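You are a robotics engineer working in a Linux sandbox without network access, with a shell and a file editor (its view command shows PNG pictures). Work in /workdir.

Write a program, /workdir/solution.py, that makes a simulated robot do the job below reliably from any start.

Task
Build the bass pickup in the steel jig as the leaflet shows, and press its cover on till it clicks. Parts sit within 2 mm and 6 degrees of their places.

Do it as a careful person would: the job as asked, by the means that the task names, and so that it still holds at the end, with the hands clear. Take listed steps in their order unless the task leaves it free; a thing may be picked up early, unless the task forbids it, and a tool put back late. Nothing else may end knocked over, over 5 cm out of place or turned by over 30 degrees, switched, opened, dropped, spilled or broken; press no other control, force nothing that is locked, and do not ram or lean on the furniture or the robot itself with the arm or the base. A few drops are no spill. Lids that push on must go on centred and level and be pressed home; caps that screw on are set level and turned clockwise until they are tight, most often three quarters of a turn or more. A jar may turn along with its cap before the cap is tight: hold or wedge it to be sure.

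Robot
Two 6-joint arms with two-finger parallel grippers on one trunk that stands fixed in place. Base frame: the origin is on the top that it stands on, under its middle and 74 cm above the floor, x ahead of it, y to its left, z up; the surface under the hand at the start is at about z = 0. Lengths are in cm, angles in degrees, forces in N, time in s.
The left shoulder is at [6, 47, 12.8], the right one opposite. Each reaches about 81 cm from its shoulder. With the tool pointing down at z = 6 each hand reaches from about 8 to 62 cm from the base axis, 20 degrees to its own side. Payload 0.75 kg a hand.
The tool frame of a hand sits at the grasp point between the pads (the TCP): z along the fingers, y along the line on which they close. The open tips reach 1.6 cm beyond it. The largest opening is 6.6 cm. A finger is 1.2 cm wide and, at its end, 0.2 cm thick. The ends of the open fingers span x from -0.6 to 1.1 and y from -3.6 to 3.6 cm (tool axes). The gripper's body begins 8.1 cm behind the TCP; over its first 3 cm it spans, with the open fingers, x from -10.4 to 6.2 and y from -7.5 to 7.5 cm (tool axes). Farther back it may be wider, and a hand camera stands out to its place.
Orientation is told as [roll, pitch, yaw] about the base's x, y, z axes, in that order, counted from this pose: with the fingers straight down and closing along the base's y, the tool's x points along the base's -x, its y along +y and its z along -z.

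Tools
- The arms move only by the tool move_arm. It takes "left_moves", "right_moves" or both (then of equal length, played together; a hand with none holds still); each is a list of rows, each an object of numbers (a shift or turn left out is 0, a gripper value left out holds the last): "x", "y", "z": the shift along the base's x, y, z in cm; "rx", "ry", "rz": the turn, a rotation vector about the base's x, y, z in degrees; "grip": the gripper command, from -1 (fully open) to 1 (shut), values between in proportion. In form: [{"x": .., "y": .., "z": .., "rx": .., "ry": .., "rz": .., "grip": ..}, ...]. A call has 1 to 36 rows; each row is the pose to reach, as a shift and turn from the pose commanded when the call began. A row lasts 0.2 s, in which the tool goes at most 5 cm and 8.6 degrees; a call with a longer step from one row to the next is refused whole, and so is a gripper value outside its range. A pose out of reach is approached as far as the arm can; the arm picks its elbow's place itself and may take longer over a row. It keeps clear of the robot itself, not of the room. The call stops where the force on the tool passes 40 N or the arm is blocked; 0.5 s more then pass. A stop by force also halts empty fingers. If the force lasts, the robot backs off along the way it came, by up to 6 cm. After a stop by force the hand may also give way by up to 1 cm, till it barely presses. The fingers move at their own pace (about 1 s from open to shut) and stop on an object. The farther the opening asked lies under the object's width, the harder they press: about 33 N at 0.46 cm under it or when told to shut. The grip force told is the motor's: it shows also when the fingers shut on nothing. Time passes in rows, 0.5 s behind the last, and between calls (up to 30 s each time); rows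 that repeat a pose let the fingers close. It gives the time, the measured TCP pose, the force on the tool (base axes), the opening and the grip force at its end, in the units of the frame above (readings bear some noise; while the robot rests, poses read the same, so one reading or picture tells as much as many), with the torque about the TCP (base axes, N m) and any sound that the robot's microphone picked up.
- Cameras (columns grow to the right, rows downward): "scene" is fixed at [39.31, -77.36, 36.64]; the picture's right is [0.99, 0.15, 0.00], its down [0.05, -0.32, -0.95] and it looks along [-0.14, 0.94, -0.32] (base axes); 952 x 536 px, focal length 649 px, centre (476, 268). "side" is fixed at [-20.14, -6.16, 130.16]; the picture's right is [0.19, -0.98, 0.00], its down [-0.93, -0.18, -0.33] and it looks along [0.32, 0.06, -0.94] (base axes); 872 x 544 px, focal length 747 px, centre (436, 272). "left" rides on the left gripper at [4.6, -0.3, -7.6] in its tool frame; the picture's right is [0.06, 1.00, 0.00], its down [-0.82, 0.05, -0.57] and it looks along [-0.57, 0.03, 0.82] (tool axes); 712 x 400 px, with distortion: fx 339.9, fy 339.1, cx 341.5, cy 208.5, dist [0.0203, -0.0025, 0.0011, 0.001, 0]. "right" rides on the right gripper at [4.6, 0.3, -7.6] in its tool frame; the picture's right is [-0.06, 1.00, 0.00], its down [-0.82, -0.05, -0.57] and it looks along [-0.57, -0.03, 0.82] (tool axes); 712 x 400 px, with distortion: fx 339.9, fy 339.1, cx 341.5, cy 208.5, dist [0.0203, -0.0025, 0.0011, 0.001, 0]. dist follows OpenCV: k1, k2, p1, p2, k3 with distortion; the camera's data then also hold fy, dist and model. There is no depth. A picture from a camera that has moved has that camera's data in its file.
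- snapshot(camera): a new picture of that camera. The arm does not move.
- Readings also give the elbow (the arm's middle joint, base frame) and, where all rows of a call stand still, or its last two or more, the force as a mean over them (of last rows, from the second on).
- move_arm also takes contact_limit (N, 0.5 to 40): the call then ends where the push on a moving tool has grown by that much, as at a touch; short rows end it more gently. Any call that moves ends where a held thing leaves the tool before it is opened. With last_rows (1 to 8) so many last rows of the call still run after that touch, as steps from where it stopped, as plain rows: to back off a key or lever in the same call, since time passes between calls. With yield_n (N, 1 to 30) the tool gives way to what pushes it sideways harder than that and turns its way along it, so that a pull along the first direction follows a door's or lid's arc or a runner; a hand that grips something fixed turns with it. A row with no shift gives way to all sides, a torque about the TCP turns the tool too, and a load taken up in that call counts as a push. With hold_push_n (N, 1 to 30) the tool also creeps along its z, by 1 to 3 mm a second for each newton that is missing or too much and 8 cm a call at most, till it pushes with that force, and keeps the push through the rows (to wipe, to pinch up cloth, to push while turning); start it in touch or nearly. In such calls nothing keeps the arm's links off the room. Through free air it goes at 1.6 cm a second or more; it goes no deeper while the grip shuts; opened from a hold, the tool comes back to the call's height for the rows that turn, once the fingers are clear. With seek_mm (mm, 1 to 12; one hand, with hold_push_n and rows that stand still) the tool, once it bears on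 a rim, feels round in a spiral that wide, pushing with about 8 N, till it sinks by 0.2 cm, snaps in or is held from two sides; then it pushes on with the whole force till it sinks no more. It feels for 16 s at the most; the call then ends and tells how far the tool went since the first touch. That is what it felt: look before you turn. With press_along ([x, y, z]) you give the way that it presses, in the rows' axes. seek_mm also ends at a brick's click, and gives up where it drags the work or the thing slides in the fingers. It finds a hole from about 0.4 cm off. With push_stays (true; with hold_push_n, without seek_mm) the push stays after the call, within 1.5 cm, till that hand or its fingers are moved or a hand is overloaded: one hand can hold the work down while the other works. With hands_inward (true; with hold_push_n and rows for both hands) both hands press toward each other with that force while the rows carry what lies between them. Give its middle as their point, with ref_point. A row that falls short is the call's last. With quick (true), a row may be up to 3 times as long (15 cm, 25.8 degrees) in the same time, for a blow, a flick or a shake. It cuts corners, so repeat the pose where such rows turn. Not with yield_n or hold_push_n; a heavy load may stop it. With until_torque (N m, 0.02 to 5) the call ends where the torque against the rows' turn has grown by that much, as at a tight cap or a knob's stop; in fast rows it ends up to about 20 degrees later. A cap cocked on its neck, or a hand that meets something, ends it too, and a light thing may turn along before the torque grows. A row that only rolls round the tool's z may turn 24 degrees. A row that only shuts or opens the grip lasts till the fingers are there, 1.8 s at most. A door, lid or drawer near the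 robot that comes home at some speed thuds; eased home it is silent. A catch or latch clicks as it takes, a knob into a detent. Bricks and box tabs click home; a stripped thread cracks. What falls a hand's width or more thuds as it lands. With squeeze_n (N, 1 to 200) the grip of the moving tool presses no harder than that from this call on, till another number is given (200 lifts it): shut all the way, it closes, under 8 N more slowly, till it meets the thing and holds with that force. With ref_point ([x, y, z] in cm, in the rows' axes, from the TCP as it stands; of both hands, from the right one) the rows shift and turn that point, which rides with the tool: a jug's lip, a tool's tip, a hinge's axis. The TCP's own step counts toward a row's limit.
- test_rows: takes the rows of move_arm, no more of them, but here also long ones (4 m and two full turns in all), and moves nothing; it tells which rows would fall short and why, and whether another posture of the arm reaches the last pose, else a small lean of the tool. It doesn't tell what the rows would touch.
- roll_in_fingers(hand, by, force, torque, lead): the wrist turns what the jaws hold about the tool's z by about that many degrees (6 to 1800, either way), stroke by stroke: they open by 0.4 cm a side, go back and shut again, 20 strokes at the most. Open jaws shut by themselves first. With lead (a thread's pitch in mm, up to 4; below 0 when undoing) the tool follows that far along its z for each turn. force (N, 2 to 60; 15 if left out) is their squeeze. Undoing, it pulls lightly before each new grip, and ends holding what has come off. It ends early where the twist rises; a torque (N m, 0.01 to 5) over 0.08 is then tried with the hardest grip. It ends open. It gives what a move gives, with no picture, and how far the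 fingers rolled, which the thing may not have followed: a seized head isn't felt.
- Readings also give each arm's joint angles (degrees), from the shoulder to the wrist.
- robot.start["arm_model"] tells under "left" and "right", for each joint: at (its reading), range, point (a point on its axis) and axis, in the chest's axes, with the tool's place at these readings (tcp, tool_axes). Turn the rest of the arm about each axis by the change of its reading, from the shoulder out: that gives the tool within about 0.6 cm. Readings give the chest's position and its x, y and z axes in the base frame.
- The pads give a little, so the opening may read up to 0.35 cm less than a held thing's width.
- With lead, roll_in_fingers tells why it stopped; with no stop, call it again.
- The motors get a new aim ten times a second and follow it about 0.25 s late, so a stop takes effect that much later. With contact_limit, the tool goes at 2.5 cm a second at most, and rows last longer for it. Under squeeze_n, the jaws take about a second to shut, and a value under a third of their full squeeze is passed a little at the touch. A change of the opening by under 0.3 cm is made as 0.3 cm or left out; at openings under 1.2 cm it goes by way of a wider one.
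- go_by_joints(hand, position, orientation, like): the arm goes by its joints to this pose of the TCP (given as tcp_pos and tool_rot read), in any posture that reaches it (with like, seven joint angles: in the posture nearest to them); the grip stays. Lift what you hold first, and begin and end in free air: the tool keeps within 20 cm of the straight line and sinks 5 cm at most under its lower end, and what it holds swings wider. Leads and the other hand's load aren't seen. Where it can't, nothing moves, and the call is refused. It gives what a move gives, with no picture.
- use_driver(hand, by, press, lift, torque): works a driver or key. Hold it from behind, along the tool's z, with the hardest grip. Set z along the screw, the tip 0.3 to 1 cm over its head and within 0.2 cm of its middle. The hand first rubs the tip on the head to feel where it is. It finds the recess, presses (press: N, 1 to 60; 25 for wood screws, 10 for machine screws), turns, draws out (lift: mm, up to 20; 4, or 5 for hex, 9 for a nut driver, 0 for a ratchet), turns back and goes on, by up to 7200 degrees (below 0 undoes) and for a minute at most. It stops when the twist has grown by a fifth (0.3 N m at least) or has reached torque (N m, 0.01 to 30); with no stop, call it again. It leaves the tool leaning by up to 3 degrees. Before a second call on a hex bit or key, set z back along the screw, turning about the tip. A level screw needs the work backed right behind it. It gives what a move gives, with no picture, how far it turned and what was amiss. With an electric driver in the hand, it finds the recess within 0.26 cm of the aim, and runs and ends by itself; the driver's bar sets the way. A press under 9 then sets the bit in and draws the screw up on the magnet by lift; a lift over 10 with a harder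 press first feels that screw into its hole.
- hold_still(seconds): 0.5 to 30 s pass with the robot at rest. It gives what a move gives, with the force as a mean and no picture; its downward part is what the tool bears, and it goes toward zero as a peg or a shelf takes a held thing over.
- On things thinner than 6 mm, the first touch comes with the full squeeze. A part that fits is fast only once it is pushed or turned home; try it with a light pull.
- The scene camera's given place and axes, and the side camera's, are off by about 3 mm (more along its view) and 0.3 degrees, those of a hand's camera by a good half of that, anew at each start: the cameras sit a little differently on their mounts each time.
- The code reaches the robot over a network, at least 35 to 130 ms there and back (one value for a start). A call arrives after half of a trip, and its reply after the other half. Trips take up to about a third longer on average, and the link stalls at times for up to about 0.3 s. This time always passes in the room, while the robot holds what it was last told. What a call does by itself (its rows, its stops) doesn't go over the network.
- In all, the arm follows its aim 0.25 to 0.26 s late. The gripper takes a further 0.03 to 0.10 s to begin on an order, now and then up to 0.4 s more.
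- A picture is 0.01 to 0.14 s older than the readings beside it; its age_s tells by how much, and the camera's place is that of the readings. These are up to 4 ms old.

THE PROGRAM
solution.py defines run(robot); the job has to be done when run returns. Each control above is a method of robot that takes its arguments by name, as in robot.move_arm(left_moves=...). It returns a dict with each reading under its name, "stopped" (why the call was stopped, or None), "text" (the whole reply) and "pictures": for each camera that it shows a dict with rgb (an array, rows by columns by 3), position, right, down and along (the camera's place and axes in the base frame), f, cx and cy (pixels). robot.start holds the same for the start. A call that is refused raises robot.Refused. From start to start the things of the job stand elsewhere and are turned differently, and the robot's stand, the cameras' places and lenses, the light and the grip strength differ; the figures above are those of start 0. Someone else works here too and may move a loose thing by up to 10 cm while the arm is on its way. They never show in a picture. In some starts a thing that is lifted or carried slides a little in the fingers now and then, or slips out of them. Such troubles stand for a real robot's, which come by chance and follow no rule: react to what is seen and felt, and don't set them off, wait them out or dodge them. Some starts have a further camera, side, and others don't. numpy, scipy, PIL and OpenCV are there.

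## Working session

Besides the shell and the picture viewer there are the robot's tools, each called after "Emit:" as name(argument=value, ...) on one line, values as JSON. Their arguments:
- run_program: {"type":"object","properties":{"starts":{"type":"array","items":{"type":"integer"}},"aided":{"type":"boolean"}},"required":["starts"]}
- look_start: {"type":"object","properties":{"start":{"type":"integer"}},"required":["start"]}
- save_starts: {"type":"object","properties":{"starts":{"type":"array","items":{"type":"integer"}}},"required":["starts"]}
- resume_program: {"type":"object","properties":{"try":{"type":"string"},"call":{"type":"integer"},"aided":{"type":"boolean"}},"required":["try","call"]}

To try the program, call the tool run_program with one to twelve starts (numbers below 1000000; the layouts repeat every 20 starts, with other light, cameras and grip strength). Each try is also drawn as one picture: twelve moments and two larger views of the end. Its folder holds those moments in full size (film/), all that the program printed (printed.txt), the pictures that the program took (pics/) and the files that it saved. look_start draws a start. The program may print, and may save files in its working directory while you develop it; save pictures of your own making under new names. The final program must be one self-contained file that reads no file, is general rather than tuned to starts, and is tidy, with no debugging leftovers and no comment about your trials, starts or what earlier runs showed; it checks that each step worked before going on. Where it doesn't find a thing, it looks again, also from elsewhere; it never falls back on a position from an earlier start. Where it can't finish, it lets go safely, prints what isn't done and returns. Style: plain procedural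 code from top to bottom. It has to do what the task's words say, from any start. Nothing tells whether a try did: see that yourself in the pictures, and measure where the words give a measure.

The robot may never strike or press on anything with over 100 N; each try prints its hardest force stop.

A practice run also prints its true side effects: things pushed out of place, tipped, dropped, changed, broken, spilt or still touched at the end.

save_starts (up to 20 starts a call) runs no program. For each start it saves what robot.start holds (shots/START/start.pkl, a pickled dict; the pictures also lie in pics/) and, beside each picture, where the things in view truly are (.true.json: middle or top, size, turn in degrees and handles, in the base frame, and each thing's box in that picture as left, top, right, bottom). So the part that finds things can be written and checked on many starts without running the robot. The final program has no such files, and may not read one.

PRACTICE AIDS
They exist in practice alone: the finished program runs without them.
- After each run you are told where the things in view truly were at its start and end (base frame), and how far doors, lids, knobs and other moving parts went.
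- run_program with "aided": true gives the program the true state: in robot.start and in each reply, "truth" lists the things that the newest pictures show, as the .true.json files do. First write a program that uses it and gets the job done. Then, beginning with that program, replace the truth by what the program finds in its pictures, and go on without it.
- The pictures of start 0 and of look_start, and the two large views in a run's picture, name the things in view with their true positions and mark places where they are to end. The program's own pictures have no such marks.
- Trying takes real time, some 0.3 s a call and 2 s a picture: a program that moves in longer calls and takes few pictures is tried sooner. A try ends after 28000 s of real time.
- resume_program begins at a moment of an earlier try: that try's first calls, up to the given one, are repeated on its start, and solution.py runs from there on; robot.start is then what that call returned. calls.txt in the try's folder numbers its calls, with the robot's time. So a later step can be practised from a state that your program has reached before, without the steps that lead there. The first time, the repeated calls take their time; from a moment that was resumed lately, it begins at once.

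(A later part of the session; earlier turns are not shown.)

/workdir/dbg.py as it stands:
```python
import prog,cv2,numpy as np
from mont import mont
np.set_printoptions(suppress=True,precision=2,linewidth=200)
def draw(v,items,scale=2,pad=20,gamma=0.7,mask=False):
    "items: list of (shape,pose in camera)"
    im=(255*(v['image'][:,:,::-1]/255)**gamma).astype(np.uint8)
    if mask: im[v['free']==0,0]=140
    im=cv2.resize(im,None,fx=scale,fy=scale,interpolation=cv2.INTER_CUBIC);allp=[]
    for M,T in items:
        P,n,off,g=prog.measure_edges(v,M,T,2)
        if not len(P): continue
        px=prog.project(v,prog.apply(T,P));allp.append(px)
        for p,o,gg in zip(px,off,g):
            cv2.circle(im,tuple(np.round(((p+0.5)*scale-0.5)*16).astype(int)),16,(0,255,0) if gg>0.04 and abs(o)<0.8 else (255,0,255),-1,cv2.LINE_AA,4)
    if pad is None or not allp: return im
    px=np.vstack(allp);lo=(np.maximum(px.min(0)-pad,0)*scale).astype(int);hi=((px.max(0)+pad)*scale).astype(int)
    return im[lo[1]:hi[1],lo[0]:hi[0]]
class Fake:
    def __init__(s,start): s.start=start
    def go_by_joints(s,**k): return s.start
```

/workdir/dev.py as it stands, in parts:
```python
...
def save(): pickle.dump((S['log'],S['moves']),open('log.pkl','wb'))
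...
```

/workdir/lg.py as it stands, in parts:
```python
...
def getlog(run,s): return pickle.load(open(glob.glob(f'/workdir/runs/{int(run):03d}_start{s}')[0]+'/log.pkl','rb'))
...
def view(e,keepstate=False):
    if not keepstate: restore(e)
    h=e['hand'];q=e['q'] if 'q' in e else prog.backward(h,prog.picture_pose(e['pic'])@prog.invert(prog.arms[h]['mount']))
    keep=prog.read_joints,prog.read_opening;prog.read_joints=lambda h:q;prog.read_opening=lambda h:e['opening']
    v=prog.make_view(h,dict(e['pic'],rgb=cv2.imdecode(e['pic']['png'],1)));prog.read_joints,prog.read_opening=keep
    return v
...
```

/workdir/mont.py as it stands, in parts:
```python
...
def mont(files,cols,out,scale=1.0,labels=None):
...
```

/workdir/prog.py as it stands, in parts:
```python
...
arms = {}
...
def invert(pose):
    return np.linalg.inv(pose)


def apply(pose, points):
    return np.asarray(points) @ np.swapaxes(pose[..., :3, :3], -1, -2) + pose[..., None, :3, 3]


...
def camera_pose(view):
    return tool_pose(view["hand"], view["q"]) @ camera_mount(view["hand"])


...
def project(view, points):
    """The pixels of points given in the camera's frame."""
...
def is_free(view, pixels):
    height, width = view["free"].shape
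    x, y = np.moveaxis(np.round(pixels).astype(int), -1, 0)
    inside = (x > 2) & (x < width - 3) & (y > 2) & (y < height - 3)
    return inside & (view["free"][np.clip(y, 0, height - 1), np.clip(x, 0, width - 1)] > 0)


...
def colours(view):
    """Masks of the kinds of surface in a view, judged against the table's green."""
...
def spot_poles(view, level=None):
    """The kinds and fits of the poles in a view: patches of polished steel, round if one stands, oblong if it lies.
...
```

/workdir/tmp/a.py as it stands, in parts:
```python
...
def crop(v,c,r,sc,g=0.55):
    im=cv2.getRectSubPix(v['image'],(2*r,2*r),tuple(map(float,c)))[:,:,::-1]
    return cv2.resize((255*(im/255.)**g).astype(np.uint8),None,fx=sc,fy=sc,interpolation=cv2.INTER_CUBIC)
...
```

```bash
cd /workdir; cat > lastpics.py <<'EOF'
import sys, glob, os
from PIL import Image, ImageDraw
run = sys.argv[1]
dirs = sorted(glob.glob('runs/%s_start*' % run))
W, H = 400, 260
out = Image.new('RGB', (W * 4, H * ((len(dirs) + 3) // 4)))
for i, d in enumerate(dirs):
    p = sorted(glob.glob(d + '/pics/*.png'), key=lambda s: int(os.path.basename(s).split('_')[0]))[-1]
    im = Image.open(p).convert('RGB').crop((156, 20, 556, 280))
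    ImageDraw.Draw(im).text((4, 4), d[-3:], fill=(255, 255, 0))
    out.paste(im, (W * (i % 4), H * (i // 4)))
out.save('tmp/last.png')
EOF
python3 lastpics.py 064; cat dev_wrapper.py; cat harness.py; cat lf.sh; cat sm.py
```

```text
import sys;sys.path.insert(0,'/workdir')
import harness
def run(robot): harness.go(robot)
"dev only: logs what prog does"
import sys,time,pickle,copy,traceback,builtins;sys.path.insert(0,'/workdir')
import numpy as np,prog,cv2
cv2.setNumThreads(1)
class Cap(BaseException): pass
LIM={'t0':time.time(),'troubles':0,'max':14,'real':2700}
np.set_printoptions(suppress=True,precision=2,linewidth=200)
LOG=[];CALLS=[0];LINES=[];TRUTH=[[]]
NAME={'plate':'base plate','bar':'ferrite bar','coil':'wound coil','upright coil':'wound coil','upturned coil':'wound coil','pole':'pole piece','lying pole':'pole piece','cover':'pickup cover'}
def say(*a):
    l='%4.0f #%d v%d '%(prog.state['reply']['time'],CALLS[0],len(LOG)-1)+' '.join(str(x) for x in a)
    open('log.txt','a').write(l+'\n')
def snap_state(): return copy.deepcopy(({k:v for k,v in prog.state.items() if k not in('robot','reply')},prog.arms))
def wrap(name,after=None,before=None):
    if not hasattr(prog,name): return
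    f=getattr(prog,name)
    def g(*a,**k):
        if before: before(*a,**k)
        try: r=f(*a,**k)
        except prog.Trouble as e:
            if not getattr(e,'said',0): say('TROUBLE in',name,e);e.said=1;LIM['troubles']+=name!='plan_grasp'
            raise
        if after: after(r,*a,**k)
        return r
    setattr(prog,name,g)
class Proxy:
    def __init__(s,r): s.r=r;s.start=r.start;s.Refused=r.Refused
    def __getattr__(s,n):
        f=getattr(s.r,n)
        def g(**k):
            if LIM['troubles']>LIM['max'] or time.time()-LIM['t0']>LIM['real']: raise Cap()
            CALLS[0]+=1;r=f(**k)
            if n=='snapshot':
                h=k['camera'];p=dict(r['pictures'][h]);import cv2
                p['png']=cv2.imencode('.png',p.pop('rgb'),[cv2.IMWRITE_PNG_COMPRESSION,1])[1];TRUTH[0]=r.get('truth') or []
                LOG.append(dict(hand=h,pic=p,q=prog.read_joints(h) if h in prog.SIDE else 0,opening=prog.read_opening(h) if h in prog.SIDE else 0,state=snap_state(),fits=[],truth=r.get('truth'),call=CALLS[0],by=sys._getframe(2).f_code.co_name))
            elif 'hold_push_n' in k: say('PUSH',k['hold_push_n'],r.get('heard'),r['stopped'],r['left_force'],r['right_force'])
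            elif n=='move_arm' and ('short' in r['text'] or 'reach' in r['text']): say('SHORT',[l for l in r['text'].split('\n') if 'short' in l or 'reach' in l],[prog.read_joints(h).round(0) for h in prog.SIDE if h+'_moves' in k],[prog.read_pose(h)[:3,3] for h in prog.SIDE if h+'_moves' in k])
            elif r.get('stopped') or r.get('heard'):
                say('REPLY',n,r.get('stopped'),r.get('heard'))
            return r
        return g
def tw(T):
    t=prog.to_twist(T);return 'mm %s deg %s'%(np.round(t[:3]*10,1),np.round(np.degrees(t[3:]),1))
def tr(kind,pose):
    T=TRUTH[0]['things'] if isinstance(TRUTH[0],dict) else TRUTH[0]
    m=prog.apply(pose,[[0,0,0.9 if kind=='plate' else prog.SIZE[kind][2]/2]])[0]
    T=[t for t in T if t.get('name')==NAME[kind]]
    if not T: return ''
    t=min(T,key=lambda t:np.linalg.norm(m-t['centre']));return '| est-true %s tilt %.0f/%s'%(np.round(m-t['centre'],1),prog.tilt(pose),t.get('tilt'))
def setup():
    best={};P=prog;S=prog.state
    def mer(r,m): best.setdefault('l',[]).append((r,m['share'],m['count']))
    wrap('merit',mer)
    def b():
        m=max(best.get('l',[(0,0,0)]));return 'sh %.2f/%d'%m[1:]
    def clr(*a,**k): best.clear()
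    def keep(tag,shape,pose): LOG[-1]['fits'].append((tag,shape,pose))
    N={}
    def work(r,v,*a): keep('work',P.work_model(['jig']+S['built']),r);N['work']='work %s off %s %s'%(np.round((P.invert(P.work_pose())@P.camera_pose(v)@r)[:3,3]*10,1),np.round(S['offset'][:2,3]*10,1),b())
    wrap('see_work',work,clr)
    def h0(v,*a): clr();N['g']=S['held'][2]
    def held(r,v,*a):
        h,k,g=S['held'];keep('held',P.HELD_POLE if k=='pole' else P.MODELS[k],P.invert(g@P.camera_mount(h)))
        say('   held',tw(N['g']@P.invert(g)),b(),'pinch',P.apply(g,[P.PINCH])[0],'w',v['opening'])
    wrap('see_held',held,h0)
    wrap('take_aim',lambda r,*a:say('  aim side %.2f h %.2f'%r[1:],N.pop('top',''),N['work'],tr(S['held'][1],P.tool_now(S['held'][0])@P.invert(S['held'][2])),'F',S['reply'][S['held'][0]+'_force']))
    wrap('see_again',lambda r,v,t:(keep('again',t['kind'],P.invert(P.camera_pose(v))@t['pose']),say('  again %.2f'%r,t['kind'],P.middle_of(t),b(),tr(t['kind'],t['pose']))),clr)
    wrap('settle',lambda r,*a,**k:say('   settle mm',np.round(r[:3]*10,1),np.round(np.degrees(r[3:]),1)))
    wrap('pick_up',lambda r,t,*a:say(' picked',S['held'][0],'w',P.read_opening(S['held'][0]),'pinch',P.apply(S['held'][2],[P.PINCH])[0],'axis',S['held'][2][:3,2],'q',P.read_joints(S['held'][0]).round(0)))
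    wrap('release_height',lambda r,*a:say('   lift %.2f'%r))
    wrap('clear_place',lambda r,h,k,*a:say(' place',k,r[:2,3],round(P.heading(r))))
    wrap('see_seated',lambda r,v,k,s:(r is not None and keep('insp',k,LOG[-1]['fits'][-1][2]@s@r),say(' seated',k,None if r is None else tw(r),b(),tr(k,P.work_pose()@s@(np.eye(4) if r is None else r)))))
    wrap('holds_pole',lambda r,v,s:say(' hole',s[:2,3],r))
    wrap('see_astray',lambda r,v,k,s:(r is not None and [LOG[-len(v)+i].__setitem__('fits',[('astray',k,P.invert(P.camera_pose(w))@P.work_pose()@r)]) for i,w in enumerate(v)],say(' astray',k,None if r is None else tw(r),b(),'' if r is None else tr(k,P.work_pose()@r))),clr)
    wrap('lower',lambda r,*a:say('  lowered',r is not None,'%.2f'%a[-1]));wrap('see_pole_top',lambda r,v,*a:N.update(top='top %.2f %.2f'%(r[0]['share'],r[1])))
    def check(k='press',n=0):
        say('PART',k,n);pickle.dump(snap_state(),open('ck_%d.pkl'%CALLS[0],'wb'))
    wrap('fit_part',None,check);wrap('press_cover',lambda r:say('clicked',r),check)
    def things(): return ' '.join('%s%s%.2f'%(t['kind'][:2],np.round(P.middle_of(t),1),t['merit']) for t in S['things'])
    wrap('survey',lambda r:say('survey jig',S['jig'],'leaflet',np.round(S['leaflet'],1),[(p[:2,3],round(P.heading(p)),h) for p,h in S['boards']],[len(P.arms[h]['jig sightings']) for h in P.SIDE],things()))
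    wrap('look_about',lambda r,p:say(' looked about',p,things()))
    wrap('look_over_jig',lambda r,k:say(' over jig',k,[(P.middle_of(t),round(P.heading(t['pose'])),round(t['merit'],2),tr(k,t['pose'])) for t in S['things'] if 'astray' in t],[n for kk,n in S['built'] if kk==k]))
    wrap('search',lambda r,*a:say(' searched',a,things()))
    for n in ('insert','glide','travel','send','plan_grasp','approach','inspect','put_down'): wrap(n)
def go(robot,body=None):
    setup();t=time.time()
    try: (body or prog.run)(Proxy(robot))
    except Cap: print('CAPPED',LIM['troubles'])
    except Exception: print(traceback.format_exc()[-900:])
    pickle.dump(LOG,open('log.pkl','wb'))
    print('end t',prog.state['reply']['time'],'real',round(time.time()-t),'built',len(prog.state['built']),'calls',CALLS[0],'pics',len(LOG))

def resume(robot,path):
    st,ar=pickle.load(open(path,'rb'));prog.state.clear();prog.state.update({'tried':[],**st},robot=robot,reply=robot.start);prog.arms.clear();prog.arms.update(ar)
    for h in ar: ar[h].setdefault('refused',[])

def inject(kinds,seed,once=True):
    "drops each part of these kinds once on the way to its seat"
    P=prog;S=P.state;real=P.insert;done=set();rng=np.random.default_rng(seed)
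    def insert(seat):
        hand,kind,grasp=S['held'];key=(kind,len(S['built']))
        if key in done or not (kind in kinds or key in kinds): return real(seat)
        done.add(key)
        s=seat@P.plan_placing(hand,kind,grasp,P.work_pose()@seat)[1]
        goal=P.first_stop(s);start=P.tool_now(hand);d=(start-goal)[:3,3]*[1,1,0];L=np.linalg.norm(d)
        back=rng.uniform(0,1)**1.3*(3 if kind=='pole' else 8);share=min(back/L,0.9)
        q=P.joints_for(hand,goal)*(1-share)+P.joints_for(hand,start)*share
        load=P.outline(kind,P.invert(grasp))
        at=P.raised(P.tool_pose(hand,q)[None],np.vstack(P.gripper_points(P.read_opening(hand))+(load,)))[0]
        P.travel(hand,at,load=load);P.set_opening(hand,min(P.SIZE[kind][1]+1.0,6.6));P.set_opening(hand,0)
        say('INJECTED',kind,'back %.1f'%back)
        if P.holds(hand,kind): return real(seat)
        raise P.Trouble('dropped the '+kind)
    P.insert=insert

def flips():
    "pretends once for each coil that it is upturned, and stops after the coils"
    P=prog;S=P.state;real=P.shows_underside;done=set()
    def f(view,pose):
        r=real(view,pose);key=0;say('  underside',r,'' if key in done else 'FORCED')
        if key not in done: done.add(key);return True
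        return r
    P.shows_underside=f
    P.STEPS[:]=P.STEPS[:5];P.press_cover=lambda:True

def from_checkpoint(robot,path,kinds=(),seed=0):
    def body(r):
        resume(r,path);P=prog
        inject(kinds,seed)
        try:
            P.build()
            if not P.steps_left() and P.press_cover(): print('CLICKED')
        except P.Trouble as e: print(e)
        P.withdraw()
    go(robot,body)
#!/bin/bash
# lf.sh RUN START FROM_T TO_T
awk -v a=$3 -v b=$4 '$1>=a && $1<=b' runs/$(printf %03d $1)_start$2/log.txt | grep -v "lift" | sed 's/off \[[^]]*\]//; s/  */ /g; s/est-true/e-t/' | cut -c1-${W:-175}
"sm.py RUN..: one line a try: troubles, tilts of built parts, catches"
import glob,re,sys
for r in sys.argv[1:]:
  for f in sorted(glob.glob(f'runs/{int(r):03d}*/log.txt')):
    T=open(f).read()
    tr=[re.sub(r'#\d+ |TROUBLE in |the commanded.*|was stopped: stopped in','',l.strip())[:75] for l in T.split('\n') if 'TROUBLE' in l]
    tilt=[m for m in re.findall(r'seated (\w+) .*tilt \d+/(\d+)',T) if int(m[1])>3]
    print(f[5:-8],'caught',T.count('lowered False'),'tilted',tilt,'push',re.findall(r'PUSH (\d+ \w+)',T),tr)
```

View /workdir/tmp/last.png

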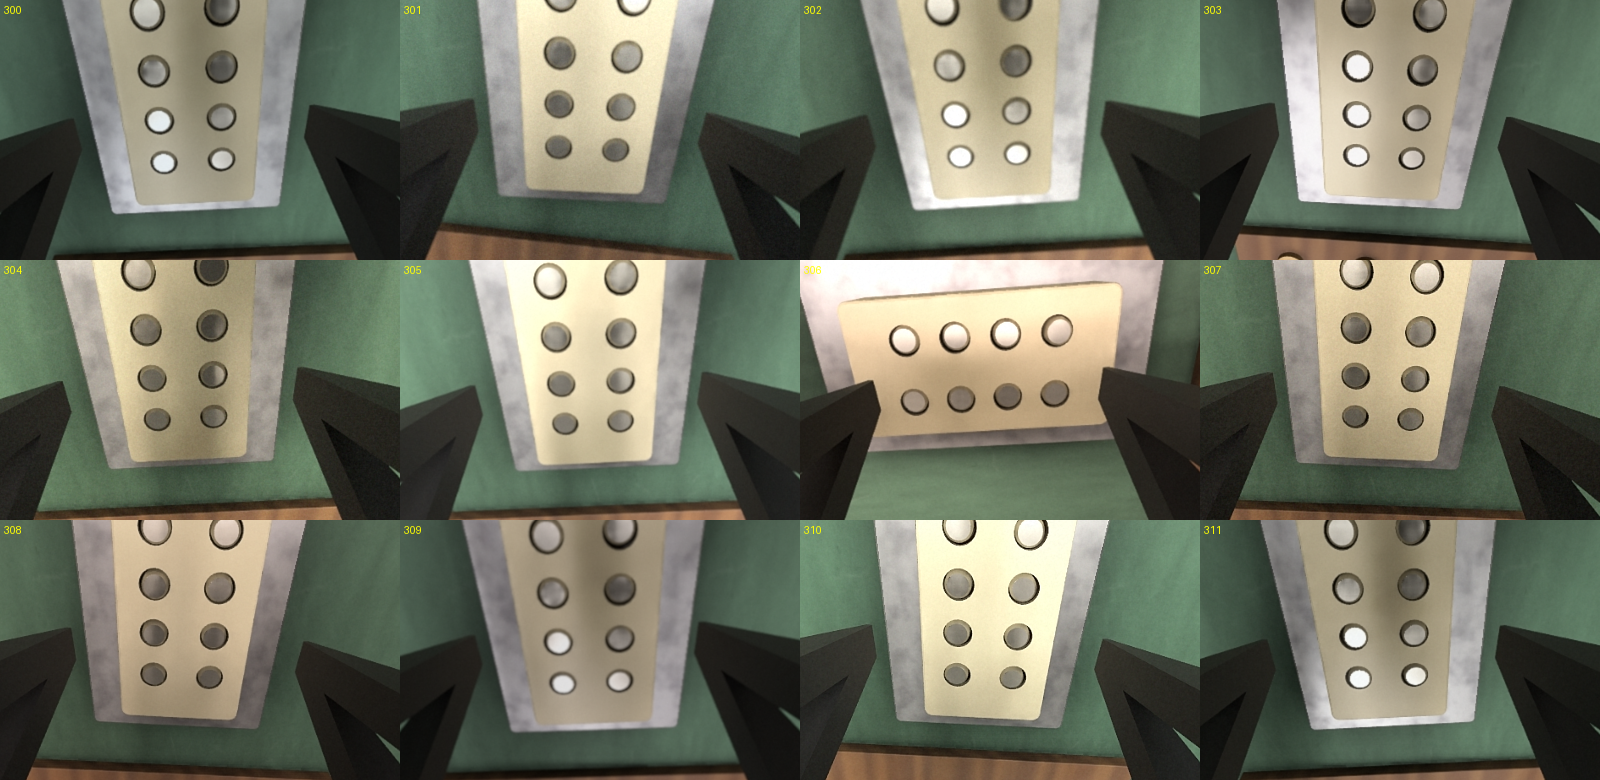

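```bash
cd /workdir; cp solution.py final_v1.py; cp dev_wrapper.py solution.py
```

```text
(no output)
```

Emit:
run_program(starts=[306], aided=true)

```text
start 306: the program ran to its end; ended at 973 s after 514 calls; force stops 0; side effects: none; picture: runs/065_start306/film.png
truly, at the start (base frame, cm): base plate middle [29.8, 26.3, 1.6], turned -157.0 degrees; ferrite bar middle [7.7, 16.7, 2.0], turned -89.0 degrees; wound coil middle [14.2, 26.4, 1.4], turned -111.0 degrees; ferrite bar middle [12.3, 16.7, 2.0], turned -89.0 degrees; wound coil middle [25.6, 15.7, 1.6], turned -153.0 degrees; pole piece middle [23.5, -14.2, 1.8], turned -178.0 degrees; pole piece middle [1.2, -30.5, 0.9], turned -130.0 degrees; pole piece middle [4.1, -34.4, 0.9], turned -47.0 degrees; pole piece middle [10.3, -34.0, 0.9], turned 85.0 degrees; pole piece middle [18.5, -14.3, 1.8], turned -152.0 degrees; pole piece middle [21.5, -29.7, 1.8], turned -86.0 degrees; pole piece middle [28.5, -17.0, 1.8], turned -84.0 degrees; pole piece middle [18.5, -31.2, 0.5], turned -175.0 degrees; pickup cover middle [23.1, -21.6, 2.1], turned -89.0 degrees; leaflet middle [42.5, -2.0, 13.3], turned -90.0 degrees; steel pickup jig middle [15.0, -2.0, 1.0], turned -90.0 degrees
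truly, at the end (base frame, cm): base plate middle [15.0, -2.0, 2.6], turned 90.0 degrees; ferrite bar middle [13.8, -2.0, 2.4], turned -90.0 degrees; wound coil middle [16.1, -2.0, 3.5], turned 90.0 degrees; ferrite bar middle [16.1, -2.0, 2.4], turned -90.0 degrees; wound coil middle [13.8, -2.0, 3.5], turned 90.0 degrees; pole piece middle [13.8, -4.7, 3.7], turned 148.0 degrees; pole piece middle [1.2, -30.5, 0.9], turned -130.0 degrees; pole piece middle [13.8, 0.7, 3.7], turned -164.0 degrees; pole piece middle [13.8, -1.1, 3.7], turned -71.0 degrees; pole piece middle [16.1, -2.9, 3.7], turned -137.0 degrees; pole piece middle [16.1, -4.7, 3.7], turned -103.0 degrees; pole piece middle [13.8, -2.9, 3.7], turned 121.0 degrees; pole piece middle [16.1, -1.1, 3.7], turned -126.0 degrees; pickup cover middle [23.2, -21.6, 2.1], turned -89.0 degrees; pole board middle [17.2, -21.7, 0.7], turned -89.0 degrees; coil board middle [17.5, 16.8, 0.8], turned -89.0 degrees
the pole is not where it was
the pole is not where it was
the lying pole is not where it was
Not done: fitting pole 8, fitting cover 1, pressing the cover home
end t 972.8 real 705 built 12 calls 514 pics 173
```

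```bash
cd /workdir; grep -n "survey\|TROUBLE\|PART\|looked\|searched\|over jig\|again\|place\|picked" runs/065_start306/log.txt | sed 's/  */ /g' | cut -c1-420 | awk 'NR==1 || /PART pole/ {p=1} p' | sed -n '1p;24,200p'; cat lg.py
```

```text
1: 126 #64 v23 survey jig [15.26 -1.92 89.65] leaflet [ 33. -24. 20.2] [(array([17.88, 16.75]), 90, array([ 8.62, 12.5 ])), (array([ 17.44, -21.58]), 1, array([12.57, 8.58]))] [6, 6] co[ 23.5 -21.5 2.2]0.95 pl[30.2 26.2 1.3]0.89 co[14.6 26.4 1.7]0.89 co[25.9 15.6 1.5]0.91 ba[ 8. 16.8 1.9]0.87 ba[12.6 16.9 1.8]0.86 ly[ 18.8 -31.2 0.5]0.93 po[ 21.8 -29.7 1.8]0.91 po[ 18.7 -14.2 1.8]0.91 po[ 23.8 -14.1 1.8]0.93 po[ 28.8
85: 360 #190 v62 again 0.03 pole [ 23.69 -14.18 1.86] sh 0.00/0 | est-true [0.2 0. 0.1] tilt 0/0
87: 368 #194 v62 picked left w 0.8 pinch [-0.02 0. 1.37] axis [-0.41 0. -0.91] q [ 70. 46. 59. 12. 54. 156.]
97: 386 #207 v67 PART pole 1
98: 399 #211 v68 again 0.09 pole [ 28.84 -16.96 1.8 ] sh 0.00/0 | est-true [0.2 0. 0. ] tilt 0/0
99: 402 #213 v69 again 0.04 pole [ 28.87 -16.94 1.8 ] sh 0.00/0 | est-true [0.3 0.1 0. ] tilt 0/0
101: 411 #218 v69 picked right w 0.8 pinch [-0.02 0. 1.23] axis [-0.27 0. -0.96] q [ 57. 22. 99. -7. 73. -31.]
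111: 434 #231 v74 PART pole 2
112: 440 #233 v75 again inf pole [ 21.82 -29.66 1.8 ] sh 0.00/0 | est-true [ 0.3 0. -0. ] tilt 0/0
113: 445 #237 v77 looked about [ 21.82 -29.66 1.8 ] co[ 23.5 -21.5 2.2]0.95 ly[ 18.8 -31.1 0.5]0.93 po[ 18.7 -14.2 1.8]0.91 po[ 10.6 -33.8 0.9]0.92 po[ 21.8 -29.7 1.8]0.92
114: 445 #237 v77 TROUBLE in approach the pole is not where it was
115: 445 #237 v77 PART pole 2
116: 451 #240 v78 again inf pole [ 21.81 -29.66 1.8 ] sh 0.00/0 | est-true [0.3 0. 0. ] tilt 0/0
117: 461 #245 v80 looked about [ 21.81 -29.66 1.8 ] co[ 23.5 -21.5 2.2]0.95 ly[ 18.8 -31.1 0.5]0.94 po[ 18.7 -14.2 1.8]0.91 po[ 10.6 -33.8 0.9]0.93 po[ 21.9 -29.7 1.9]0.93
118: 461 #245 v80 TROUBLE in approach the pole is not where it was
119: 461 #245 v80 PART pole 2
120: 467 #247 v81 again 0.10 pole [ 10.6 -33.93 0.9 ] sh 0.00/0 | est-true [0.3 0.1 0. ] tilt 0/0
121: 470 #249 v82 again 0.03 pole [ 10.61 -33.96 0.91] sh 0.00/0 | est-true [0.3 0. 0. ] tilt 0/0
123: 478 #253 v82 picked right w 0.8 pinch [0.09 0. 1.39] axis [-0.4 0. -0.92] q [ 72. -7. 145. 0. 66. -4.]
135: 503 #269 v88 PART pole 3
136: 513 #273 v89 again 0.12 pole [ 4.4 -34.28 1. ] sh 0.00/0 | est-true [0.3 0.1 0.1] tilt 0/0
137: 515 #275 v90 again 0.03 pole [ 4.42 -34.28 1.01] sh 0.00/0 | est-true [0.3 0.1 0.1] tilt 0/0
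139: 522 #279 v90 picked right w 0.8 pinch [0.07 0. 1.46] axis [-0.64 0. -0.77] q [ 69. 2. 144. 18. 73. 12.]
151: 550 #296 v96 PART pole 4
152: 555 #298 v97 again 0.02 pole [ 21.91 -29.65 1.85] sh 0.00/0 | est-true [0.4 0.1 0. ] tilt 0/0
153: 558 #300 v98 again 0.02 pole [ 21.92 -29.66 1.86] sh 0.00/0 | est-true [0.4 0. 0.1] tilt 0/0
155: 564 #304 v98 picked right w 0.8 pinch [0.01 0. 1.37] axis [-0.14 0. -0.99] q [ 38. -12. 143. 12. 48. 89.]
165: 587 #317 v103 PART pole 5
166: 591 #319 v104 again 0.06 pole [ 18.79 -14.21 1.81] sh 0.00/0 | est-true [0.3 0.1 0. ] tilt 0/0
167: 595 #321 v105 again 0.03 pole [ 18.81 -14.2 1.79] sh 0.00/0 | est-true [ 0.3 0.1 -0. ] tilt 0/0
169: 604 #326 v105 picked right w 0.8 pinch [-0. 0. 1.36] axis [-0.14 0. -0.99] q [ 66. 4. 124. 7. 45. 151.]
179: 626 #339 v110 PART pole 6
180: 636 #343 v111 again 0.07 lying pole [ 18.82 -31.18 0.46] sh 0.00/0 | est-true [ 0.3 0. -0. ] tilt 0/90
181: 639 #345 v112 again 0.04 lying pole [ 18.83 -31.2 0.43] sh 0.00/0 | est-true [ 0.3 -0. -0.1] tilt 0/90
183: 646 #349 v112 picked right w 0.8 pinch [0.01 0. 0.32] axis [ 0. 0. -1.] q [ 51. -13. 149. 2. 44. -48.]
184: 646 #349 v112 place lying pole [ 25. -36.] 0
186: 662 #354 v112 PART pole 6
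187: 667 #356 v113 again inf lying pole [ 25. -36. 0.47] sh 0.00/0 | est-true [ 0.5 0.1 -0. ] tilt 0/90
188: 672 #360 v115 looked about [ 25. -36. 0.47] co[ 23.5 -21.5 2.2]0.95 ly[ 24.9 -36. 0.5]0.90
189: 672 #360 v115 TROUBLE in approach the lying pole is not where it was
190: 672 #360 v115 PART pole 6
191: 676 #362 v116 again 0.04 lying pole [ 24.95 -36.03 0.49] sh 0.00/0 | est-true [ 0.5 0.1 -0. ] tilt 0/90
192: 678 #364 v117 again 0.10 lying pole [ 24.98 -36.03 0.58] sh 0.00/0 | est-true [0.5 0.1 0.1] tilt 0/90
194: 685 #368 v117 picked right w 0.8 pinch [-0. 0. 0.33] axis [ 0. 0. -1.] q [ 29. -9. 146. 2. 45. 26.]
195: 685 #368 v117 place lying pole [ 29. -36.] 120
197: 702 #373 v117 PART pole 6
198: 715 #377 v118 again 0.13 lying pole [ 29.01 -35.87 0.48] sh 0.00/0 | est-true [ 0.5 0. -0. ] tilt 0/90
199: 718 #379 v119 again 0.03 lying pole [ 29.04 -35.89 0.47] sh 0.00/0 | est-true [ 0.5 0. -0. ] tilt 0/90
201: 728 #386 v119 picked right w 0.8 pinch [0.12 0. 0.48] axis [-0.58 0. -0.81] q [ -0. 9. 133. 36. 63. 34.]
202: 728 #386 v119 place lying pole [ 29. -40.] 120
204: 747 #392 v119 PART pole 6
205: 752 #394 v120 again 0.16 pole [ 28.88 -39.9 0.9 ] sh 0.00/0 | est-true [ 0.5 0. -0. ] tilt 0/0
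206: 755 #396 v121 again 0.01 pole [ 28.86 -39.9 0.9 ] sh 0.00/0 | est-true [ 0.5 0. -0. ] tilt 0/0
208: 762 #400 v121 picked right w 0.8 pinch [0.03 0. 1.38] axis [-0.13 0. -0.99] q [ 24. -7. 141. -9. 49. -76.]
220: 793 #418 v127 PART pole 7
229: 797 #420 v128 over jig pole [] [0, 1, 2, 3, 4, 5, 6]
230: 848 #449 v142 searched ('pole', 1) co[ 23.5 -21.5 2.2]0.95
231: 848 #449 v142 PART pole 7
240: 852 #451 v143 over jig pole [] [0, 1, 2, 3, 4, 5, 6]
241: 912 #481 v157 searched ('pole', 2) co[ 23.4 -21.5 2.2]0.95
242: 912 #481 v157 PART pole 7
251: 916 #483 v158 over jig pole [] [0, 1, 2, 3, 4, 5, 6]
252: 970 #513 v172 searched ('pole', 3) co[ 23.4 -21.5 2.2]0.95
253: 970 #513 v172 PART pole 7
import sys;sys.path.insert(0,'/workdir')
import pickle,glob,cv2,numpy as np,prog
from dbg import *
def getlog(run,s): return pickle.load(open(glob.glob(f'/workdir/runs/{int(run):03d}_start{s}')[0]+'/log.pkl','rb'))
def restore(e):
    import copy
    st,ar=copy.deepcopy(e['state']);prog.state.clear();prog.state.update({'tried':[],**st});prog.arms.clear();prog.arms.update(ar)
    for h in ar: ar[h].setdefault('refused',[])
def view(e,keepstate=False):
    if not keepstate: restore(e)
    h=e['hand'];q=e['q'] if 'q' in e else prog.backward(h,prog.picture_pose(e['pic'])@prog.invert(prog.arms[h]['mount']))
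    keep=prog.read_joints,prog.read_opening;prog.read_joints=lambda h:q;prog.read_opening=lambda h:e['opening']
    v=prog.make_view(h,dict(e['pic'],rgb=cv2.imdecode(e['pic']['png'],1)));prog.read_joints,prog.read_opening=keep
    return v
def shp(s): return prog.MODELS[s] if isinstance(s,str) else s
if __name__=='__main__':
    # lg.py RUN START SCALE[:x0:y0:x1:y1] k...
    L=getlog(sys.argv[1],sys.argv[2]);ks=[int(k) for k in sys.argv[4:]];a=sys.argv[3].split(':');sc=float(a[0])
    x0,y0,x1,y1=[int(int(v)*sc) for v in (a[1:] or (0,0,712,400))]
    ims=[draw(view(L[k]),[(shp(f[1]),f[2]) for f in L[k]['fits']],scale=sc,pad=None)[y0:y1,x0:x1] for k in ks]
    mont(ims,max(1,int(1600/(x1-x0))),'/workdir/tmp/v.png',1,ks)
```

```bash
cd /workdir; cat > t82.py <<'EOF'
from lg import *
P=prog
L=getlog(65,306)
pt=np.array([[1.5,-30.5,1.8]])
for k,e in enumerate(L):
    v=view(e)
    c=P.apply(P.invert(P.camera_pose(v)),pt)
    px=P.project(v,c)
    if c[0,2]>3 and 0<px[0,0]<712 and 0<px[0,1]<400:
        print(k,e['by'],e['hand'],px.round(0),P.is_free(v,px),round(np.linalg.norm(c),1))
EOF
python3 t82.py; python3 lg.py 65 306 1 75 78 113 81
```

```text
8 sweep right [[337.  17.]] [ True] 29.8
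9 sweep right [[183.  27.]] [ True] 32.6
10 sweep right [[23. 33.]] [ True] 38.9
16 study_jig right [[418. 369.]] [ True] 44.6
22 study_jig left [[169. 377.]] [ True] 41.8
27 look_at_held left [[201. 357.]] [False] 42.8
28 look_at_held left [[201. 366.]] [False] 42.7
29 look_at_held left [[200. 365.]] [False] 42.6
30 look_at_held left [[199. 369.]] [False] 42.5
31 inspect left [[206. 339.]] [ True] 43.1
81 approach right [[555. 149.]] [False] 18.5
82 approach right [[635. 155.]] [ True] 15.0
89 approach right [[442. 183.]] [False] 16.3
90 approach right [[483. 172.]] [False] 12.5
104 approach right [[110. 364.]] [False] 30.7
162 look_at right [[165.  32.]] [ True] 25.9
163 look_at right [[344.  19.]] [ True] 23.6
```

View /workdir/tmp/v.png

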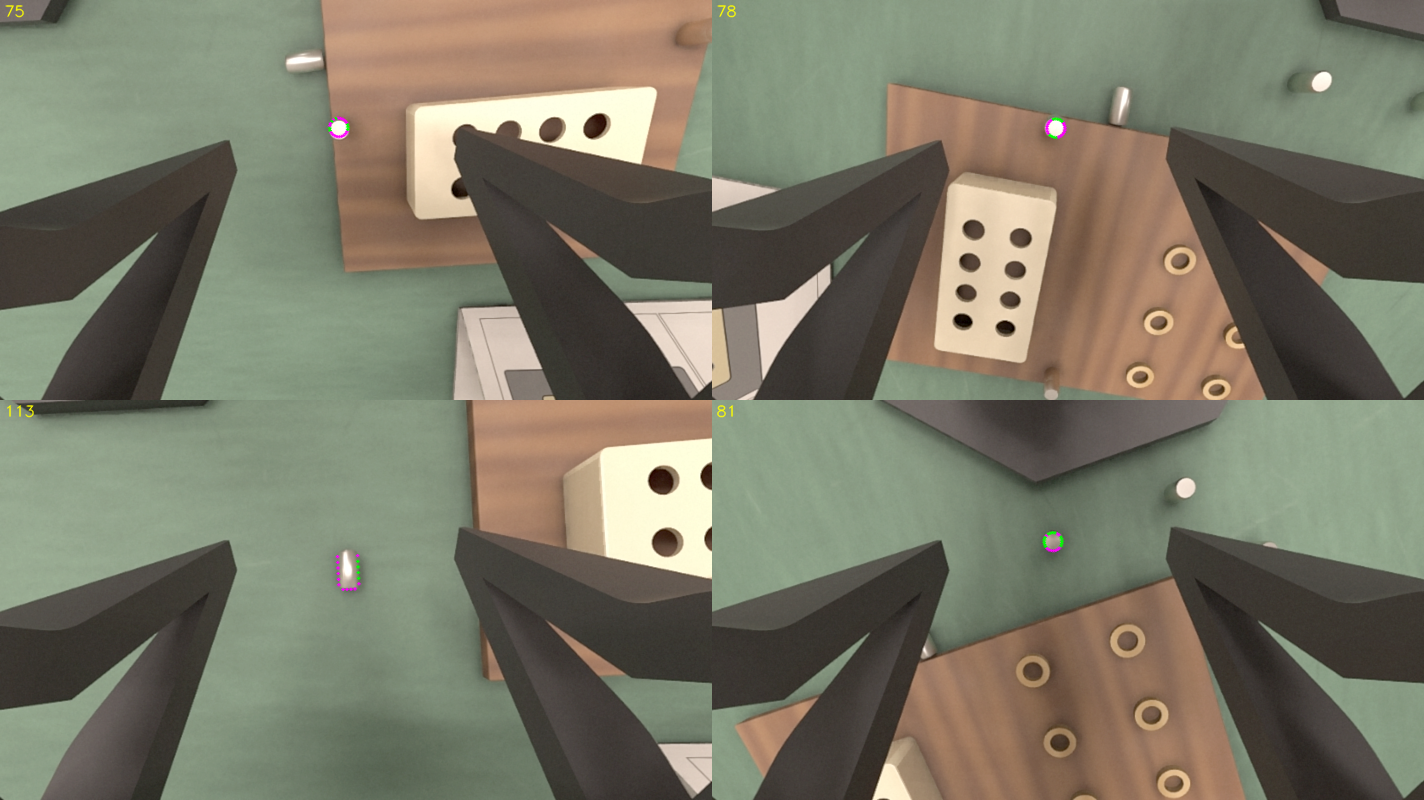

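```bash
cd /workdir; cat > t83.py <<'EOF'
from lg import *
P=prog
L=getlog(65,306)
ims=[]
for k,(cx,cy) in [(75,(339,128)),(78,(343,128)),(113,(347,170)),(8,(337,17)),(9,(183,27)),(82,(635,155)),(162,(165,32)),(163,(344,19))]:
    v=view(L[k]);m=P.colours(v)['polished']*v['free']
    x0,y0=max(cx-40,0),max(cy-40,0)
    a=v['image'][y0:y0+80,x0:x0+80].astype(np.uint8);b=np.dstack([m[y0:y0+80,x0:x0+80]*255]*3).astype(np.uint8)
    ims.append(cv2.resize(np.hstack([a,b]),None,fx=2.5,fy=2.5,interpolation=cv2.INTER_NEAREST))
    print(k,P.arms['right']['table tone'],v['image'][cy,cx],[(kk,(P.camera_pose(v)@mm['pose'])[:3,3].round(1),round(mm['share'],2)) for kk,mm in P.spot_poles(v)])
mont(ims,4,'/workdir/tmp/v.png',1,list(range(len(ims))))
EOF
python3 t83.py
```

```text
75 [-0.15 -0.22  4.86] [253. 253. 238.] []
78 [-0.15 -0.22  4.79] [255. 255. 238.] [('pole', array([ 10.5, -33.8,   0. ]), np.float64(0.95))]
113 [-0.15 -0.22  4.83] [254. 253. 254.] []
8 [-0.16 -0.22  4.93] [ 94. 109.  88.] [('lying pole', array([ 17.6, -30.7,  -0. ]), np.float64(0.98)), ('pole', array([ 21. , -29.2,   0. ]), np.float64(0.97))]
9 [-0.16 -0.22  4.85] [108. 123. 101.] [('pole', array([ 17.8, -14. ,   0. ]), np.float64(0.98)), ('pole', array([ 22.9, -13.8,   0. ]), np.float64(0.98)), ('pole', array([ 28.1, -16.6,   0. ]), np.float64(0.98))]
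82 [-0.16 -0.22  4.94] [168. 148. 131.] [('pole', array([  4.3, -34.3,   0. ]), np.float64(1.0)), ('pole', array([ 10.6, -34. ,   0. ]), np.float64(1.0))]
162 [-0.16 -0.22  4.95] [255. 254. 254.] []
163 [-0.16 -0.22  4.96] [255. 255. 240.] []
```

View /workdir/tmp/v.png

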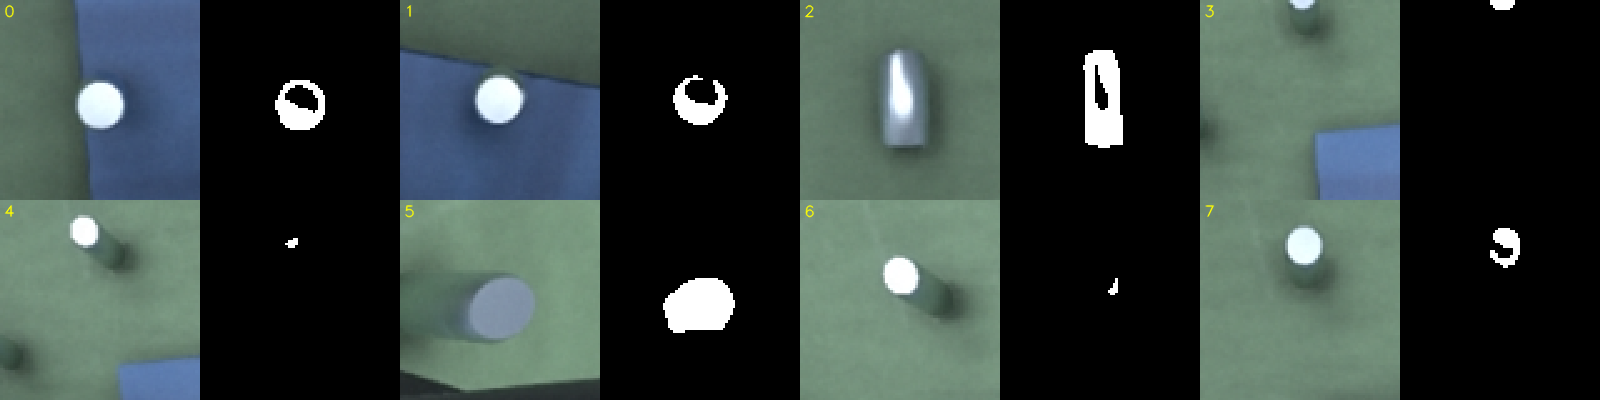

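```bash
cd /workdir; df -h . | tail -1; ls shots | wc -l; ls shots | tr '\n' ' '; ls shots/0 shots/0/pics; du -sh shots/0 runs; ls runs | cut -c1-3 | sort -u | tr '\n' ' '; ls runs/*/log.pkl | wc -l
```

```text
/dev/vda        252G   19G   63G  23% /
20
0 1 10 11 12 13 14 15 16 17 18 19 2 3 4 5 6 7 8 9 shots/0:
pics
start.pkl

shots/0/pics:
000_left.json
000_left.png
000_left.true.json
000_right.json
000_right.png
000_right.true.json
000_scene.json
000_scene.png
000_scene.true.json
000_side.json
000_side.png
000_side.true.json
6.7M	shots/0
17G	runs
002 003 004 005 006 007 008 009 010 011 012 013 014 015 016 017 018 019 020 021 022 023 024 025 026 027 028 029 030 031 032 033 034 035 036 037 038 039 040 041 042 043 044 045 046 047 048 049 050 051 052 053 054 055 056 057 058 059 060 061 062 063 064 065 157
```

Emit:
save_starts(starts=[400,401,402,403,404,405,406,407,408,409,410,411,412,413,414,415,416,417,418,419])

```text
shots/400: start.pkl, pics/000_scene.true.json, pics/000_right.true.json, pics/000_left.true.json, pics/000_side.true.json
shots/401: start.pkl, pics/000_scene.true.json, pics/000_right.true.json, pics/000_left.true.json, pics/000_side.true.json
shots/402: start.pkl, pics/000_scene.true.json, pics/000_right.true.json, pics/000_left.true.json, pics/000_side.true.json
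shots/403: start.pkl, pics/000_scene.true.json, pics/000_right.true.json, pics/000_left.true.json, pics/000_side.true.json
shots/404: start.pkl, pics/000_scene.true.json, pics/000_right.true.json, pics/000_left.true.json, pics/000_side.true.json
shots/405: start.pkl, pics/000_scene.true.json, pics/000_right.true.json, pics/000_left.true.json, pics/000_side.true.json
shots/406: start.pkl, pics/000_scene.true.json, pics/000_right.true.json, pics/000_left.true.json, pics/000_side.true.json
shots/407: start.pkl, pics/000_scene.true.json, pics/000_right.true.json, pics/000_left.true.json, pics/000_side.true.json
shots/408: start.pkl, pics/000_scene.true.json, pics/000_right.true.json, pics/000_left.true.json, pics/000_side.true.json
shots/409: start.pkl, pics/000_scene.true.json, pics/000_right.true.json, pics/000_left.true.json, pics/000_side.true.json
shots/410: start.pkl, pics/000_scene.true.json, pics/000_right.true.json, pics/000_left.true.json, pics/000_side.true.json
shots/411: start.pkl, pics/000_scene.true.json, pics/000_right.true.json, pics/000_left.true.json, pics/000_side.true.json
shots/412: start.pkl, pics/000_scene.true.json, pics/000_right.true.json, pics/000_left.true.json, pics/000_side.true.json
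shots/413: start.pkl, pics/000_scene.true.json, pics/000_right.true.json, pics/000_left.true.json, pics/000_side.true.json
shots/414: start.pkl, pics/000_scene.true.json, pics/000_right.true.json, pics/000_left.true.json, pics/000_side.true.json
shots/415: start.pkl, pics/000_scene.true.json, pics/000_right.true.json, pics/000_left.true.json, pics/000_side.true.json
shots/416: start.pkl, pics/000_scene.true.json, pics/000_right.true.json, pics/000_left.true.json, pics/000_side.true.json
shots/417: start.pkl, pics/000_scene.true.json, pics/000_right.true.json, pics/000_left.true.json, pics/000_side.true.json
shots/418: start.pkl, pics/000_scene.true.json, pics/000_right.true.json, pics/000_left.true.json, pics/000_side.true.json
shots/419: start.pkl, pics/000_scene.true.json, pics/000_right.true.json, pics/000_left.true.json, pics/000_side.true.json
```

```bash
cd /workdir; cat > t84.py <<'EOF'
import glob,pickle,numpy as np,cv2,os
rows={}
for d in sorted(glob.glob('runs/*_start*')):
    s=int(d.split('start')[1])
    if s in rows: continue
    out=[]
    for h in ('left','right'):
        ps=sorted(glob.glob(d+'/pics/*_%s.png'%h),key=lambda s:int(os.path.basename(s).split('_')[0]))[1:7]
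        T=[];G=[];S=[]
        for p in ps:
            im=cv2.imread(p)[:200,:,::-1].astype(np.float32)
            l=np.log(cv2.GaussianBlur(im,(0,0),1)+6);t=np.dstack([l[...,0]-l[...,1],l[...,2]-l[...,1],l[...,1]])
            m=(t[...,0]<-0.03)&(t[...,1]<-0.03)&(t[...,0]+t[...,1]<-0.2)
            if m.sum()>8000:
                T.append(np.median(t[m],0));sm=cv2.blur(im,(1,3));G.append(np.median(np.linalg.norm(sm[:,2:]-sm[:,:-2],axis=2)))
        if T: out.append([*np.median(T,0),np.median(G)])
    if len(out)==2: rows[s]=out
pickle.dump(rows,open('tmp/tones.pkl','wb'))
A=np.array([[s,h,*rows[s][h]] for s in rows for h in (0,1)])
np.set_printoptions(suppress=True,precision=2,linewidth=200)
print(len(rows));print(np.percentile(A[:,2:],[0,1,5,25,50,75,95,99,100],axis=0))
for c,n in ((2,'red'),(3,'blue'),(4,'light'),(5,'grain')):
    o=np.argsort(A[:,c]);print(n,'low',[(int(A[i,0]),int(A[i,1]),round(A[i,c],2)) for i in o[:6]],'high',[(int(A[i,0]),int(A[i,1]),round(A[i,c],2)) for i in o[-6:]])
print(np.corrcoef(A[:,2:].T))
print('left-right',np.corrcoef(A[::2,2],A[1::2,2])[0,1],np.corrcoef(A[::2,3],A[1::2,3])[0,1],np.corrcoef(A[::2,4],A[1::2,4])[0,1])
EOF
python3 t84.py | sed 's/np.float64//g'
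```

```text
124
[[-0.36 -0.27  4.55  1.25]
 [-0.32 -0.25  4.59  1.28]
 [-0.29 -0.24  4.66  1.43]
 [-0.25 -0.2   4.75  1.75]
 [-0.22 -0.18  4.81  2.24]
 [-0.2  -0.16  4.91  2.97]
 [-0.17 -0.12  5.01  3.75]
 [-0.15 -0.09  5.13  3.9 ]
 [-0.12 -0.08  5.26  3.94]]
red low [(16, 1, (-0.36)), (104, 0, (-0.32)), (114, 0, (-0.32)), (114, 1, (-0.32)), (107, 1, (-0.3)), (159, 0, (-0.3))] high [(0, 1, (-0.15)), (22, 1, (-0.15)), (15, 1, (-0.15)), (306, 1, (-0.15)), (35, 0, (-0.12)), (110, 1, (-0.12))]
blue low [(166, 0, (-0.27)), (151, 1, (-0.26)), (65, 0, (-0.26)), (15, 1, (-0.25)), (304, 0, (-0.25)), (8, 1, (-0.25))] high [(159, 1, (-0.1)), (59, 0, (-0.1)), (114, 0, (-0.09)), (16, 1, (-0.09)), (114, 1, (-0.08)), (107, 1, (-0.08))]
light low [(118, 0, (4.55)), (71, 1, (4.57)), (166, 0, (4.58)), (0, 0, (4.6)), (176, 0, (4.61)), (16, 1, (4.62))] high [(64, 0, (5.05)), (171, 1, (5.07)), (59, 1, (5.08)), (305, 1, (5.17)), (117, 1, (5.24)), (64, 1, (5.26))]
grain low [(305, 0, (1.25)), (110, 0, (1.25)), (309, 1, (1.25)), (101, 1, (1.31)), (179, 0, (1.31)), (72, 1, (1.37))] high [(24, 1, (3.84)), (69, 0, (3.88)), (106, 1, (3.89)), (164, 0, (3.91)), (56, 1, (3.92)), (77, 1, (3.94))]
[[ 1.   -0.69 -0.01 -0.05]
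 [-0.69  1.    0.02  0.05]
 [-0.01  0.02  1.    0.09]
 [-0.05  0.05  0.09  1.  ]]
left-right 0.3317975657661541 0.6715735416321492 0.4802844428093223
```

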